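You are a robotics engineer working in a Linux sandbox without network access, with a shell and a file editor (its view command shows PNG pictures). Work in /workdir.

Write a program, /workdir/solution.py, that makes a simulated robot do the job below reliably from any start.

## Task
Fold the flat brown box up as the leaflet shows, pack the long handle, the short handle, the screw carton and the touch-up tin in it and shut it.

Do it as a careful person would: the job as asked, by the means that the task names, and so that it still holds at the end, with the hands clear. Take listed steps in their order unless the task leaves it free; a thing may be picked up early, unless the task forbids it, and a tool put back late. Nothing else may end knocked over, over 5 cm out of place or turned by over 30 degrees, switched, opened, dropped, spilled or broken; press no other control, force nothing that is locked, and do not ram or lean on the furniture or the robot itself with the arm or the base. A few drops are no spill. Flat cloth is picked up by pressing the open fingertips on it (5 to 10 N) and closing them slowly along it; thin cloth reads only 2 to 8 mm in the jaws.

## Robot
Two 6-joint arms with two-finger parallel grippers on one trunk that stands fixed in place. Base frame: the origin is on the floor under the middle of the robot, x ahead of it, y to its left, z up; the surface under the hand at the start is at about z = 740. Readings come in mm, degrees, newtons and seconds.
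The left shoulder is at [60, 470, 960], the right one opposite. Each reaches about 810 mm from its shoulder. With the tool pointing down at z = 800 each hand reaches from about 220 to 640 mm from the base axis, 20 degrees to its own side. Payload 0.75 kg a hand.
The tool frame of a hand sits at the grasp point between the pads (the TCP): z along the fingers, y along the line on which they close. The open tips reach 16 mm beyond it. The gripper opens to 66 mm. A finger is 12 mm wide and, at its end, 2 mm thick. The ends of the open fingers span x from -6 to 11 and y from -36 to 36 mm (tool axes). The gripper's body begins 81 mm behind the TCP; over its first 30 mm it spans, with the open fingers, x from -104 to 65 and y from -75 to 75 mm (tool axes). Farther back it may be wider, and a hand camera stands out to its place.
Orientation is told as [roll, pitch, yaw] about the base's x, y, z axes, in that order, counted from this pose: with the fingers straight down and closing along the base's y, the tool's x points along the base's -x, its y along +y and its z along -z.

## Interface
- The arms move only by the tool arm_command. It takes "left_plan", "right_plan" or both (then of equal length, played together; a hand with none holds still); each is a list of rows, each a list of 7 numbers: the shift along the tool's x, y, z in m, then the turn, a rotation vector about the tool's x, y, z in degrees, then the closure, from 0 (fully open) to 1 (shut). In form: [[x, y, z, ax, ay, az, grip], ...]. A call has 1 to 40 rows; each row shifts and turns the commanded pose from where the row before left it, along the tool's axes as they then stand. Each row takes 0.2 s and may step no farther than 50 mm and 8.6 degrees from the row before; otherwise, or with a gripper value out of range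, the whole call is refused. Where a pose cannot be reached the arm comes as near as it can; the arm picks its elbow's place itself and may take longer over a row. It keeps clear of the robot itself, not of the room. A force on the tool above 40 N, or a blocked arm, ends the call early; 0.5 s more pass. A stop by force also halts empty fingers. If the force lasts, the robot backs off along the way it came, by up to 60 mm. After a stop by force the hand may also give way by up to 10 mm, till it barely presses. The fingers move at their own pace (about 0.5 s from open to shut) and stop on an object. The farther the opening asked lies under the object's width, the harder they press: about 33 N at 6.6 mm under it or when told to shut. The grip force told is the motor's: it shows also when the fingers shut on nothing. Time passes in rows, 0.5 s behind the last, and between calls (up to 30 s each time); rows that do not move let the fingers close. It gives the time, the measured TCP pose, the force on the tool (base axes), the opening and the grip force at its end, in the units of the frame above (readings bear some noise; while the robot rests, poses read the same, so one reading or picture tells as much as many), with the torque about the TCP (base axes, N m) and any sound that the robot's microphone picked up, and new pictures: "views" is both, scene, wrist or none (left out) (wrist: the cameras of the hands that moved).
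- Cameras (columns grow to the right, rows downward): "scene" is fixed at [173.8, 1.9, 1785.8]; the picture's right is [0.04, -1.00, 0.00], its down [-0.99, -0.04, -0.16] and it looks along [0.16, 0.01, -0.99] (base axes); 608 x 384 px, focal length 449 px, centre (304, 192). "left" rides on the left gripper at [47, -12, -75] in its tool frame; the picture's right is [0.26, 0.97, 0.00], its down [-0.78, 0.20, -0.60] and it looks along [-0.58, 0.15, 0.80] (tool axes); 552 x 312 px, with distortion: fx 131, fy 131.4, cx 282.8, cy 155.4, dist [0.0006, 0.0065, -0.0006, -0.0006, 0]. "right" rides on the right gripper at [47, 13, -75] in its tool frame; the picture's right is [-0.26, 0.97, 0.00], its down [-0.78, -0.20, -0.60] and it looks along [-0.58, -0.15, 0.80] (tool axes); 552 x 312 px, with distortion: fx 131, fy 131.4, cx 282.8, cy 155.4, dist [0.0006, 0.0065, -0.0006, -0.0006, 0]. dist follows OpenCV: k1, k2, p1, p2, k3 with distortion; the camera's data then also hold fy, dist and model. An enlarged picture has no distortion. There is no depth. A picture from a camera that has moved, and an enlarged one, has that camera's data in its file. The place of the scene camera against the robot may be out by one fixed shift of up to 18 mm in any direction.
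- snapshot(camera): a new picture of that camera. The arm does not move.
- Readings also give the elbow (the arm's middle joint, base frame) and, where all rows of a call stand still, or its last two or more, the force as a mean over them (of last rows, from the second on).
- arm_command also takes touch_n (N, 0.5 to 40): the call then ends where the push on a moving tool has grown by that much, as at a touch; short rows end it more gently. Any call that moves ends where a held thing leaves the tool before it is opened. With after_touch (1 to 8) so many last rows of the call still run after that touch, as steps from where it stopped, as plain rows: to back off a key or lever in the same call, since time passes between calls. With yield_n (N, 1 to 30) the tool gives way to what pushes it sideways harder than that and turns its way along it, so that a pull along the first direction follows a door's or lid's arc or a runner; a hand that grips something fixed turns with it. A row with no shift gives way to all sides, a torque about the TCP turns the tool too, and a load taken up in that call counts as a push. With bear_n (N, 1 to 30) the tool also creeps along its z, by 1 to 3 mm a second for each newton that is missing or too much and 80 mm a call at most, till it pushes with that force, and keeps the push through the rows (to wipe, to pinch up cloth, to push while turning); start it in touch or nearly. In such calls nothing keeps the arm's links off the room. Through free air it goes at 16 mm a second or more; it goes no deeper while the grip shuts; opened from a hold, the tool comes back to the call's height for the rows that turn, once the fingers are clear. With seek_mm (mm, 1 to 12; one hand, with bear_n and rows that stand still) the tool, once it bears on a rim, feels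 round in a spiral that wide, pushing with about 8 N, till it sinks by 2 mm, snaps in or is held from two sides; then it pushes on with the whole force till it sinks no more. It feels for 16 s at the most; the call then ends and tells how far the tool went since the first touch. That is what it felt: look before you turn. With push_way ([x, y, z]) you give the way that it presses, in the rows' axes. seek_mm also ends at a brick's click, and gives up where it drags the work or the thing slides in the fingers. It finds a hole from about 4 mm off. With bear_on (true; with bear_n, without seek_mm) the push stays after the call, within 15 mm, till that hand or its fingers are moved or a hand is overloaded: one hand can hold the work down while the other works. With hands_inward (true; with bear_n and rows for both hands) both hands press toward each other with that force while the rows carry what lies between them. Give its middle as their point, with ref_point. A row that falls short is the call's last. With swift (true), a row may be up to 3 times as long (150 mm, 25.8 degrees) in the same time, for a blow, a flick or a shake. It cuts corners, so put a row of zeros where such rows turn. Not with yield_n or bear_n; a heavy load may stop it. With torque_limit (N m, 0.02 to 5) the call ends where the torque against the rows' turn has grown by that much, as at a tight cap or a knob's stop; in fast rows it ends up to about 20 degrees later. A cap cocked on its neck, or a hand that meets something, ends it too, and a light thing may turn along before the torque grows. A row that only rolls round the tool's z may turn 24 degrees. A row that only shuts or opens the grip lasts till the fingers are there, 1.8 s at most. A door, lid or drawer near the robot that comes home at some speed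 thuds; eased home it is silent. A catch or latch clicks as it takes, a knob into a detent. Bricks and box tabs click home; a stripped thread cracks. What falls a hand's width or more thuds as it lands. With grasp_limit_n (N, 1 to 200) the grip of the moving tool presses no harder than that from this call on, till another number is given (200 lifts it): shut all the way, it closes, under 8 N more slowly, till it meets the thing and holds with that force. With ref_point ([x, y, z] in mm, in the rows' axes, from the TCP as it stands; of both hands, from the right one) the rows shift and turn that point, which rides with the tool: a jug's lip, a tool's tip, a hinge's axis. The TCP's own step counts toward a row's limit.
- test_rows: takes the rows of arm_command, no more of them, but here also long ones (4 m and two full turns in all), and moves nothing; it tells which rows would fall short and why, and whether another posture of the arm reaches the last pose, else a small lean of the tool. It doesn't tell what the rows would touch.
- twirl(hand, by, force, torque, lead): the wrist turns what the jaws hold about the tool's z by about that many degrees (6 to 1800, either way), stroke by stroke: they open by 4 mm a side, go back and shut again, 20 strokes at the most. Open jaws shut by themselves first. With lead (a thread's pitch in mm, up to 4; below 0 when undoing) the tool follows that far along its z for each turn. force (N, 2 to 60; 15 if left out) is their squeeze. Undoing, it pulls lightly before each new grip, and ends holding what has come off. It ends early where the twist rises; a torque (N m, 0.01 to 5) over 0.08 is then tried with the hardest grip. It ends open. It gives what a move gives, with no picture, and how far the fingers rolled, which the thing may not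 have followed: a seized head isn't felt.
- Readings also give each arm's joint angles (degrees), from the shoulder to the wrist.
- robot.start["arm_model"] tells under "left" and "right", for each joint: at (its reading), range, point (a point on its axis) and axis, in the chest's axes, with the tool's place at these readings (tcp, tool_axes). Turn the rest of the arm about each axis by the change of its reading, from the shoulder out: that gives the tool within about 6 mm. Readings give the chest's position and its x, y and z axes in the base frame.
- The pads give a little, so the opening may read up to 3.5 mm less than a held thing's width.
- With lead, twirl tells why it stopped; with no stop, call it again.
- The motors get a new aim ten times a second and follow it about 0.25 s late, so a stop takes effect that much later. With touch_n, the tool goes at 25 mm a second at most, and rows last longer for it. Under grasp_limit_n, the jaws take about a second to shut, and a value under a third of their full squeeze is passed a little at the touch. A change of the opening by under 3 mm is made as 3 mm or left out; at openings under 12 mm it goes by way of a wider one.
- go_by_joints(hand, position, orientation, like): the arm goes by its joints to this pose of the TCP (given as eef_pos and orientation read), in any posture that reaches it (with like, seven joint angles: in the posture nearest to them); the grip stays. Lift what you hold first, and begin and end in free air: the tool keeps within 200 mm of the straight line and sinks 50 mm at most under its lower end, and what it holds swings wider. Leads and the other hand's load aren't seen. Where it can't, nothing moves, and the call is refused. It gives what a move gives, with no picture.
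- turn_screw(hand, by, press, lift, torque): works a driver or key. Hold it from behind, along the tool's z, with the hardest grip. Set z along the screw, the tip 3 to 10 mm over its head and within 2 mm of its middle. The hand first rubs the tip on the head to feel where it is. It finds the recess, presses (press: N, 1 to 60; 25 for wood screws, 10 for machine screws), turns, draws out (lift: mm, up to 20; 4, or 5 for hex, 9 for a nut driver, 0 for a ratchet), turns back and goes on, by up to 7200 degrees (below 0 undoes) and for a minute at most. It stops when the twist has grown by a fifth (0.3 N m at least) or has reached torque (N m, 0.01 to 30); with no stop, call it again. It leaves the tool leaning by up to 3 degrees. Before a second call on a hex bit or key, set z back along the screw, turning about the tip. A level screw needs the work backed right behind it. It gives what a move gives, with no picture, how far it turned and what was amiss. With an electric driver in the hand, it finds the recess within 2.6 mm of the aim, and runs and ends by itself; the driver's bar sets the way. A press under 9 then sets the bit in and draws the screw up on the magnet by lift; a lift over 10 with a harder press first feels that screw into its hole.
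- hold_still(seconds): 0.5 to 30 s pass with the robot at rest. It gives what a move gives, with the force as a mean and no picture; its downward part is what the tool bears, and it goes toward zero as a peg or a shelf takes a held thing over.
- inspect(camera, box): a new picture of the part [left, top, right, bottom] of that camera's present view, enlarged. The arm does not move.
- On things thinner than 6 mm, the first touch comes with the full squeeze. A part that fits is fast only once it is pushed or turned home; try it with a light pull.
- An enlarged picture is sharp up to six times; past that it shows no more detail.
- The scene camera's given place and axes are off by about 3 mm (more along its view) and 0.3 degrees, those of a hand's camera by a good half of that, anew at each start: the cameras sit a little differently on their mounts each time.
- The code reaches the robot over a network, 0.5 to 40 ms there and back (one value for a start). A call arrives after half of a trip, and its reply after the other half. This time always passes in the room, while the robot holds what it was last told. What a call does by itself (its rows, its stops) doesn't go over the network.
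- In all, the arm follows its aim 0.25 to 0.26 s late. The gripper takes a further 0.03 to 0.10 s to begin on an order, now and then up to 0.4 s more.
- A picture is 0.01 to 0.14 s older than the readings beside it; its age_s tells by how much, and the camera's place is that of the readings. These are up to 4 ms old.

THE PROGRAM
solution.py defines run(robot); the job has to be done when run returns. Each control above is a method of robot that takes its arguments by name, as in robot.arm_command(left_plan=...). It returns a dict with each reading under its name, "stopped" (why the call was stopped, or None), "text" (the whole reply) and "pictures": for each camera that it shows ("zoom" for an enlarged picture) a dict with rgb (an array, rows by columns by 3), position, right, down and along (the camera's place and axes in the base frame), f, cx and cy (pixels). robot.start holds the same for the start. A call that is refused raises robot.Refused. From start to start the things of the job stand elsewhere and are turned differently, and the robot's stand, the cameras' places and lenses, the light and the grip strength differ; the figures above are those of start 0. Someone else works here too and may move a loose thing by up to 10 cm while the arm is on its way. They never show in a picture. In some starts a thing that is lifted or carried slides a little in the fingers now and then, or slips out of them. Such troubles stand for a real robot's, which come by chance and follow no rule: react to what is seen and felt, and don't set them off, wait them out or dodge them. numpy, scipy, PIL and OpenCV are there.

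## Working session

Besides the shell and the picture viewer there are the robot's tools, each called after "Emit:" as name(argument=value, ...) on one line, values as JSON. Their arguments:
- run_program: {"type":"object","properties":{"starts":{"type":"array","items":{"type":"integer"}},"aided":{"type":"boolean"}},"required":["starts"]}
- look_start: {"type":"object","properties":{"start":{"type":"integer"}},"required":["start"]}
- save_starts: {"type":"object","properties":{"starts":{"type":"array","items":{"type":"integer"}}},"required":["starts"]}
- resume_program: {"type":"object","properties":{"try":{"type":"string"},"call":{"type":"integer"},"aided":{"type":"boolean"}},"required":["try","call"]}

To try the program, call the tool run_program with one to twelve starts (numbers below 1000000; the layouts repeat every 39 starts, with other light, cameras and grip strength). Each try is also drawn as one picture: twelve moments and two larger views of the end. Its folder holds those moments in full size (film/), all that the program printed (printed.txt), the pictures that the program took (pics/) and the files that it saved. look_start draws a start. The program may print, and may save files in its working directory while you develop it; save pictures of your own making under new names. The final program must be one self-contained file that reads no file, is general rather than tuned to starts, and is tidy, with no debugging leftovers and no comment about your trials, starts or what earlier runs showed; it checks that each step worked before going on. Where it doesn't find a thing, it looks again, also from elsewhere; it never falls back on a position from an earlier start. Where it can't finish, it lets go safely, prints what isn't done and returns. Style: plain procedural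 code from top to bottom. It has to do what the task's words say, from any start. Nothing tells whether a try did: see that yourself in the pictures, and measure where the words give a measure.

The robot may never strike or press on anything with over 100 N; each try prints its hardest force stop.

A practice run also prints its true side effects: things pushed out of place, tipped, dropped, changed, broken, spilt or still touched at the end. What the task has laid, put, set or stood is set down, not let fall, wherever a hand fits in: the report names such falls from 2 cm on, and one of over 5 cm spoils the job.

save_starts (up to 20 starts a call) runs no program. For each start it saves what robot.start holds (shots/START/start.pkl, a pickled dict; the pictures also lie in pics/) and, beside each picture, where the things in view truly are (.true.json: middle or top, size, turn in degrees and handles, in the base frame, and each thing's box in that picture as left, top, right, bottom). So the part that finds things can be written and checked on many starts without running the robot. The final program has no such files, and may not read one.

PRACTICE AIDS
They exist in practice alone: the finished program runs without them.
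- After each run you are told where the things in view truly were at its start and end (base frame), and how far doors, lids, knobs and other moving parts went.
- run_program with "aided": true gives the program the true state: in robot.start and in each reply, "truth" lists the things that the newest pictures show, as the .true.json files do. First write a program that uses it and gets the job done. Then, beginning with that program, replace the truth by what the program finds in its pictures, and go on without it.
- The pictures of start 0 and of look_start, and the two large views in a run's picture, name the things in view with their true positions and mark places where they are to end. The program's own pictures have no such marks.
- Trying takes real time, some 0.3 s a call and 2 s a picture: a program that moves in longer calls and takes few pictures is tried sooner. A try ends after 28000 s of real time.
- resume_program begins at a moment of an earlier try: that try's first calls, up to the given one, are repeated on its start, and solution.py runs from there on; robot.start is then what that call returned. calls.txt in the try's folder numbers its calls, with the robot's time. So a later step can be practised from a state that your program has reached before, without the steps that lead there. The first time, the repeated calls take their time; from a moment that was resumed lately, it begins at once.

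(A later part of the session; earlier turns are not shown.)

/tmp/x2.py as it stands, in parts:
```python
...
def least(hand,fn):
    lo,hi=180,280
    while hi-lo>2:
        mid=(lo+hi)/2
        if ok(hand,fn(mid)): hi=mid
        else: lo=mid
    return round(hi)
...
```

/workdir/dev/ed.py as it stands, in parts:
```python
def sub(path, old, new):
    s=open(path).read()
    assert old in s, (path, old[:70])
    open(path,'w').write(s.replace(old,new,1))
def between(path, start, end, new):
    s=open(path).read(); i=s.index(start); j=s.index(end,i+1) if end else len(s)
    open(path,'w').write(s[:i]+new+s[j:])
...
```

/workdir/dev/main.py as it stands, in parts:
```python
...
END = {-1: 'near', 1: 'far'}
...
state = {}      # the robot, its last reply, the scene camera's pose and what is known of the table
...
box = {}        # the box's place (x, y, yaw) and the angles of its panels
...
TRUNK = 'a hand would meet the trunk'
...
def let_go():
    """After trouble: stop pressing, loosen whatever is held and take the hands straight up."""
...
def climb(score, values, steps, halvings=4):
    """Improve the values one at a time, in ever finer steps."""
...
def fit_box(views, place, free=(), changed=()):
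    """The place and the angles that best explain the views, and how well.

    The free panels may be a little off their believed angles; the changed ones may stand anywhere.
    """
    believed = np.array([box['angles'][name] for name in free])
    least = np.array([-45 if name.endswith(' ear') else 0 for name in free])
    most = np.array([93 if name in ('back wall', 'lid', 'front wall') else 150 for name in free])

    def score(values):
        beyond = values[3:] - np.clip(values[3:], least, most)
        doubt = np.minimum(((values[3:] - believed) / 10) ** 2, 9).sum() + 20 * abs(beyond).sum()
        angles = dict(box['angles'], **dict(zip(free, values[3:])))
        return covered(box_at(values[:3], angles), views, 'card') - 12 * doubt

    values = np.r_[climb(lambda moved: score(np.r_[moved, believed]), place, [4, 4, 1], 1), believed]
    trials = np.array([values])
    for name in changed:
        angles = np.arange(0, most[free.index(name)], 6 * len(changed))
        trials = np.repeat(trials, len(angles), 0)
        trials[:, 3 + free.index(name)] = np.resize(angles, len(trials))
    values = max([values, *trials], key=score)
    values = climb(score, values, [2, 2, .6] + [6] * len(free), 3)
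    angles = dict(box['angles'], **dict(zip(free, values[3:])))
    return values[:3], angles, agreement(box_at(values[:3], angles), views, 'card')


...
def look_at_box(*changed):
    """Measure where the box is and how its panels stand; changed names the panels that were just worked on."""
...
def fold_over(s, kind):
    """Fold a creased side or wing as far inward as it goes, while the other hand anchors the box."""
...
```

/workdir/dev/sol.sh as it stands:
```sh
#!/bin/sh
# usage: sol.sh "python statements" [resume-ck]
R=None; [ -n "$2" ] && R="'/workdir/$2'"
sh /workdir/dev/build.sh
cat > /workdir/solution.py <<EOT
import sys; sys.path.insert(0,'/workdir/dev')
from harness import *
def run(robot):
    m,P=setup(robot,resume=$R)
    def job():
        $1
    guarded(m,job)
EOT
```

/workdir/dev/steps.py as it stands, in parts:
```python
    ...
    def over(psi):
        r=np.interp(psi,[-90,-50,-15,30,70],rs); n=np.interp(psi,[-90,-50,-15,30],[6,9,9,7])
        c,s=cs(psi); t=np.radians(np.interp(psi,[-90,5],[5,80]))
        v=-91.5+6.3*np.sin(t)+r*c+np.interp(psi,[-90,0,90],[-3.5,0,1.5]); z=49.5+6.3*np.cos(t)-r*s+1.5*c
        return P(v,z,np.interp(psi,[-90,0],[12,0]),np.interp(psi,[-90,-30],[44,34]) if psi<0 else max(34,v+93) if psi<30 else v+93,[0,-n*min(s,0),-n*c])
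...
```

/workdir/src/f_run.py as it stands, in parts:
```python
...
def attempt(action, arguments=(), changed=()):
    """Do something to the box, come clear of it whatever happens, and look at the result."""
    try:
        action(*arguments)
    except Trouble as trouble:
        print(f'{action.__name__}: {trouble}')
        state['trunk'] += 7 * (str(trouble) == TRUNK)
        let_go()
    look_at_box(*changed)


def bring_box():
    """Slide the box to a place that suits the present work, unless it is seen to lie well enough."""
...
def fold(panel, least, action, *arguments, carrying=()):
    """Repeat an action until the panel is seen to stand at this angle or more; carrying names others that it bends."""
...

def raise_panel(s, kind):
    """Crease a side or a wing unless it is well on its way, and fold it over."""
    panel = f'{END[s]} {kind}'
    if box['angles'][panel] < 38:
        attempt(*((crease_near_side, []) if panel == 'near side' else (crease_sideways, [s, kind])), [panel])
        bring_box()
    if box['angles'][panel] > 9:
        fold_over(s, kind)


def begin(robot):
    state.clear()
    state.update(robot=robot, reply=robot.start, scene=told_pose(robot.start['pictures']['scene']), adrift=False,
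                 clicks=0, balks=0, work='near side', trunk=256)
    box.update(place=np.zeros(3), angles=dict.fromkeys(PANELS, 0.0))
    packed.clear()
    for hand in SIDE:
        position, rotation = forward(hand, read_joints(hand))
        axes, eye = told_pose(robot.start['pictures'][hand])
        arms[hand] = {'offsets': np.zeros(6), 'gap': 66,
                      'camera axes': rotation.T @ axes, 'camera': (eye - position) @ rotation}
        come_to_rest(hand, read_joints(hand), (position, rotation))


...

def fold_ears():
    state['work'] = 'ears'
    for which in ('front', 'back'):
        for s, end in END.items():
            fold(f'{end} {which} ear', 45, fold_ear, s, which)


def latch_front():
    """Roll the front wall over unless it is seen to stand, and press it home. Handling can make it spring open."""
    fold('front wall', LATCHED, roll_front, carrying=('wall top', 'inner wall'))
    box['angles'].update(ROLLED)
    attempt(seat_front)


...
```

```bash
cd /workdir; grep -n -B12 -A8 'held thing' runs/091_start184/out.txt | grep -A20 -B20 lower_into | cut -c1-240 | tail -50
```

```text
258-320 seat_front  l[-24 329 240]e[-0 1 2]F[3 -1 -5]g66 R[1 -79 130]e[1 3 1]F[0 -1 -5]g0 
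259-321 stand_back  L[-23 331 242]e[-2 1 4]F[-8 1 -2]g66 R[12 -171 238]e[1 1 0]F[9 3 0]g66 
260-# 324 look_at_box 1s [397.2 -46.2 -3.7] err[-8.3 -1.3 -0.3] T91/80 I88/98 ffe90/82 sure 0.96
261-325 survey  l[-23 331 242]e[-1 1 4]F[-4 1 1]g66 R[28 -374 267]e[1 2 1]F[2 0 -4]g66 
262-328 survey  l[-22 331 242]e[-1 1 4]F[-3 1 0]g66 R[38 -217 268]e[1 1 1]F[-7 -4 -2]g66 
263-# 329 survey 5s long [472 -220]err[-5 0 -0] short[444 -292]err[-5 1 0] screw[448 -363]err[-5 1 1] touch[353 -249]err[-6 0 0] edge180
264-332 pick_up  l[-22 331 242]e[-1 1 4]F[-3 0 0]g66 R[85 -178 98]e[2 2 2]F[-7 -3 2]g66 
265-# 333 look_at_part 1s long [472 -220]err[-4 0 0]
266-334 pick_up  l[-22 332 241]e[-1 1 4]F[-1 0 -0]g66 R[83 -179 17]e[-1 2 -1]F[-1 1 2]g38 
267-335 pick_up  l[-22 332 241]e[-1 1 3]F[-3 0 1]g66 R[83 -180 17]e[-1 1 -3]F[1 1 0]g16/25 
268-336 pick_up  l[-22 332 241]e[-1 1 3]F[-4 0 -1]g66 R[83 -180 57]e[-1 1 -4]F[-1 0 -9]g16/25 
269-337 lower_into_box  l[-22 332 241]e[-0 1 4]F[-3 2 -1]g66 R[-4 -185 95]e[-1 2 -3]F[-0 0 -8]g16/25 
270:#! 338 lower_into_box  l[-21 332 242]e[-0 1 4]F[1 2 -0]g66 R[-2 -31 100]e[1 -75 29]F[3 4 1]g0  stopped in row 16 (right hand): the held thing left the tool; the commanded pose is now the measured one
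271:#! Moving the long handle: stopped in row 16 (right hand): the held thing left the tool; the commanded pose is now the measured one
272-339 let_go  l[-21 332 242]e[0 0 0]F[0 0 0]g66 R[-2 -32 100]e[0 -0 -0]F[2 3 -0]g0 
273-340 let_go  l[-21 332 242]e[-0 -0 -0]F[-0 0 -0]g66 R[-2 -32 100]e[0 -0 -0]F[2 2 1]g0 
274-341 let_go  l[-21 332 242]e[-0 -0 -0]F[0 1 -1]g66 R[-2 -32 127]e[0 -1 -3]F[0 0 -5]g0 
275-342 let_go  l[-21 331 242]e[-0 -0 -0]F[0 0 1]g66 R[-2 -32 158]e[0 -0 -2]F[-0 -1 -5]g0 
276-343 let_go  l[-21 331 242]e[-0 -0 -0]F[0 1 -0]g66 R[-2 -32 197]e[0 -1 -3]F[-1 -0 -5]g0 
277-344 stand_back  L[-21 331 235]e[0 0 -3]F[-5 2 -1]g66 R[12 -172 236]e[0 0 -2]F[9 4 -0]g66 
278-345 swing  l[-21 330 235]e[0 0 -3]F[0 -1 1]g66 r[12 -173 236]e[0 -0 -2]F[8 3 -0]g66 
279-346 swing  l[-22 331 234]e[-0 1 -4]F[2 -1 2]g66 r[11 -173 236]e[-0 -0 -2]F[1 2 3]g66 
```

```bash
cd /workdir; cp -r src src_ctx12; df -h /workdir | tail -1; cat > /tmp/e.py <<'EOF'
from ed import *
between(C,"    trials = np.array([values])\n","    values = climb(score, values, [2, 2, .6]","""    for group in (changed, *([name] for name in free if name.endswith(' ear'))):
        trials = np.array([values])
        for index in map(free.index, group):
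            angles = np.arange(least[index], most[index], 6 * len(group))
            trials = np.repeat(trials, len(angles), 0)
            trials[:, 3 + index] = np.resize(angles, len(trials))
        values = max([values, *trials], key=score)
""")
sub(C,"The free panels may be a little off their believed angles; the changed ones may stand anywhere.","The free panels may be a little off their believed angles; the changed ones and the ears may stand anywhere.")
sub(F,'''    """Do something to the box, come clear of it whatever happens, and look at the result."""
    try:
        action(*arguments)
    except Trouble as trouble:
        print(f'{action.__name__}: {trouble}')
        state['trunk'] += 7 * (str(trouble) == TRUNK)
        let_go()
    look_at_box(*changed)
''','''    """Do something to the box, come clear of it whatever happens and look at it. Tells if the moves ran through."""
    smooth = True
    try:
        action(*arguments)
    except Trouble as trouble:
        print(f'{action.__name__}: {trouble}')
        state['trunk'] += 7 * (str(trouble) == TRUNK)
        smooth = False
        let_go()
    look_at_box(*changed)
    return smooth
''')
between(F,"def raise_panel","def begin",'''def raise_panel(s, kind):
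    """Crease a side or a wing unless it is well on its way, and fold it over. A mere crease hardly shows."""
    panel = f'{END[s]} {kind}'
    if box['angles'][panel] < 48:
        smooth = attempt(*((crease_near_side, []) if panel == 'near side' else (crease_sideways, [s, kind])), [panel])
        if not smooth and box['angles'][panel] < 10:
            return
        bring_box()
    fold_over(s, kind)


''')
between(F,"def fold_ears","def latch_front",'''def fold_ears():
    """Fold each ear in, and once more if it is seen to stick out when all are done."""
    state['work'] = 'ears'
    for first_round in (True, False):
        for which in ('front', 'back'):
            for s, end in END.items():
                if first_round:
                    box['angles'][f'{end} {which} ear'] = 0
                fold(f'{end} {which} ear', 45, fold_ear, s, which)


''')
EOF
cat dev/ed.py; PYTHONPATH=dev python3 /tmp/e.py; sed -n 1,75p src/f_run.py | tail -45; sh dev/sol.sh "m.run(P)"; python3 -c "import ast;ast.parse(open('dev/main.py').read())"; cat runs/091_start184/printed.txt | tail -12 | cut -c1-600
```

```text
/dev/vda        252G  6.5G   75G   8% /
def sub(path, old, new):
    s=open(path).read()
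    assert old in s, (path, old[:70])
    open(path,'w').write(s.replace(old,new,1))
def between(path, start, end, new):
    s=open(path).read(); i=s.index(start); j=s.index(end,i+1) if end else len(s)
    open(path,'w').write(s[:i]+new+s[j:])
A,B,C,D,E,F=['/workdir/src/'+n+'.py' for n in 'a_base b_arms c_see d_parts e_fold f_run'.split()]
            bring_box()
            attempt(action, arguments, [panel, *carrying])
    if box['angles'][panel] < least:
        raise Trouble(f'the {panel} stays at {box["angles"][panel]:.0f} degrees')


def raise_panel(s, kind):
    """Crease a side or a wing unless it is well on its way, and fold it over. A mere crease hardly shows."""
    panel = f'{END[s]} {kind}'
    if box['angles'][panel] < 48:
        smooth = attempt(*((crease_near_side, []) if panel == 'near side' else (crease_sideways, [s, kind])), [panel])
        if not smooth and box['angles'][panel] < 10:
            return
        bring_box()
    fold_over(s, kind)


def begin(robot):
    state.clear()
    state.update(robot=robot, reply=robot.start, scene=told_pose(robot.start['pictures']['scene']), adrift=False,
                 clicks=0, balks=0, work='near side', trunk=256)
    box.update(place=np.zeros(3), angles=dict.fromkeys(PANELS, 0.0))
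    packed.clear()
    for hand in SIDE:
        position, rotation = forward(hand, read_joints(hand))
        axes, eye = told_pose(robot.start['pictures'][hand])
        arms[hand] = {'offsets': np.zeros(6), 'gap': 66,
                      'camera axes': rotation.T @ axes, 'camera': (eye - position) @ rotation}
        come_to_rest(hand, read_joints(hand), (position, rotation))


def get_ready():
    for hand, s in SIDE.items():
        swing(hand, np.array([300, s * 450, 1000.0]), rot(z=-s * 90) @ DOWN)
    if not any(calibrate(higher) for higher in (40, 0, 20)):
        raise Trouble('the cameras could not be calibrated on the flat box')
    survey()
    places = [work_place(work) + [0, 80 * (work == 'tray'), 0] for work in NEEDS]
    clear_the_way(swept([box['place'], places[0]]) | swept(places))
    look_at_box()
    bring_box()
    if not calibrate():
        calibrate()
    look_at_box()
```

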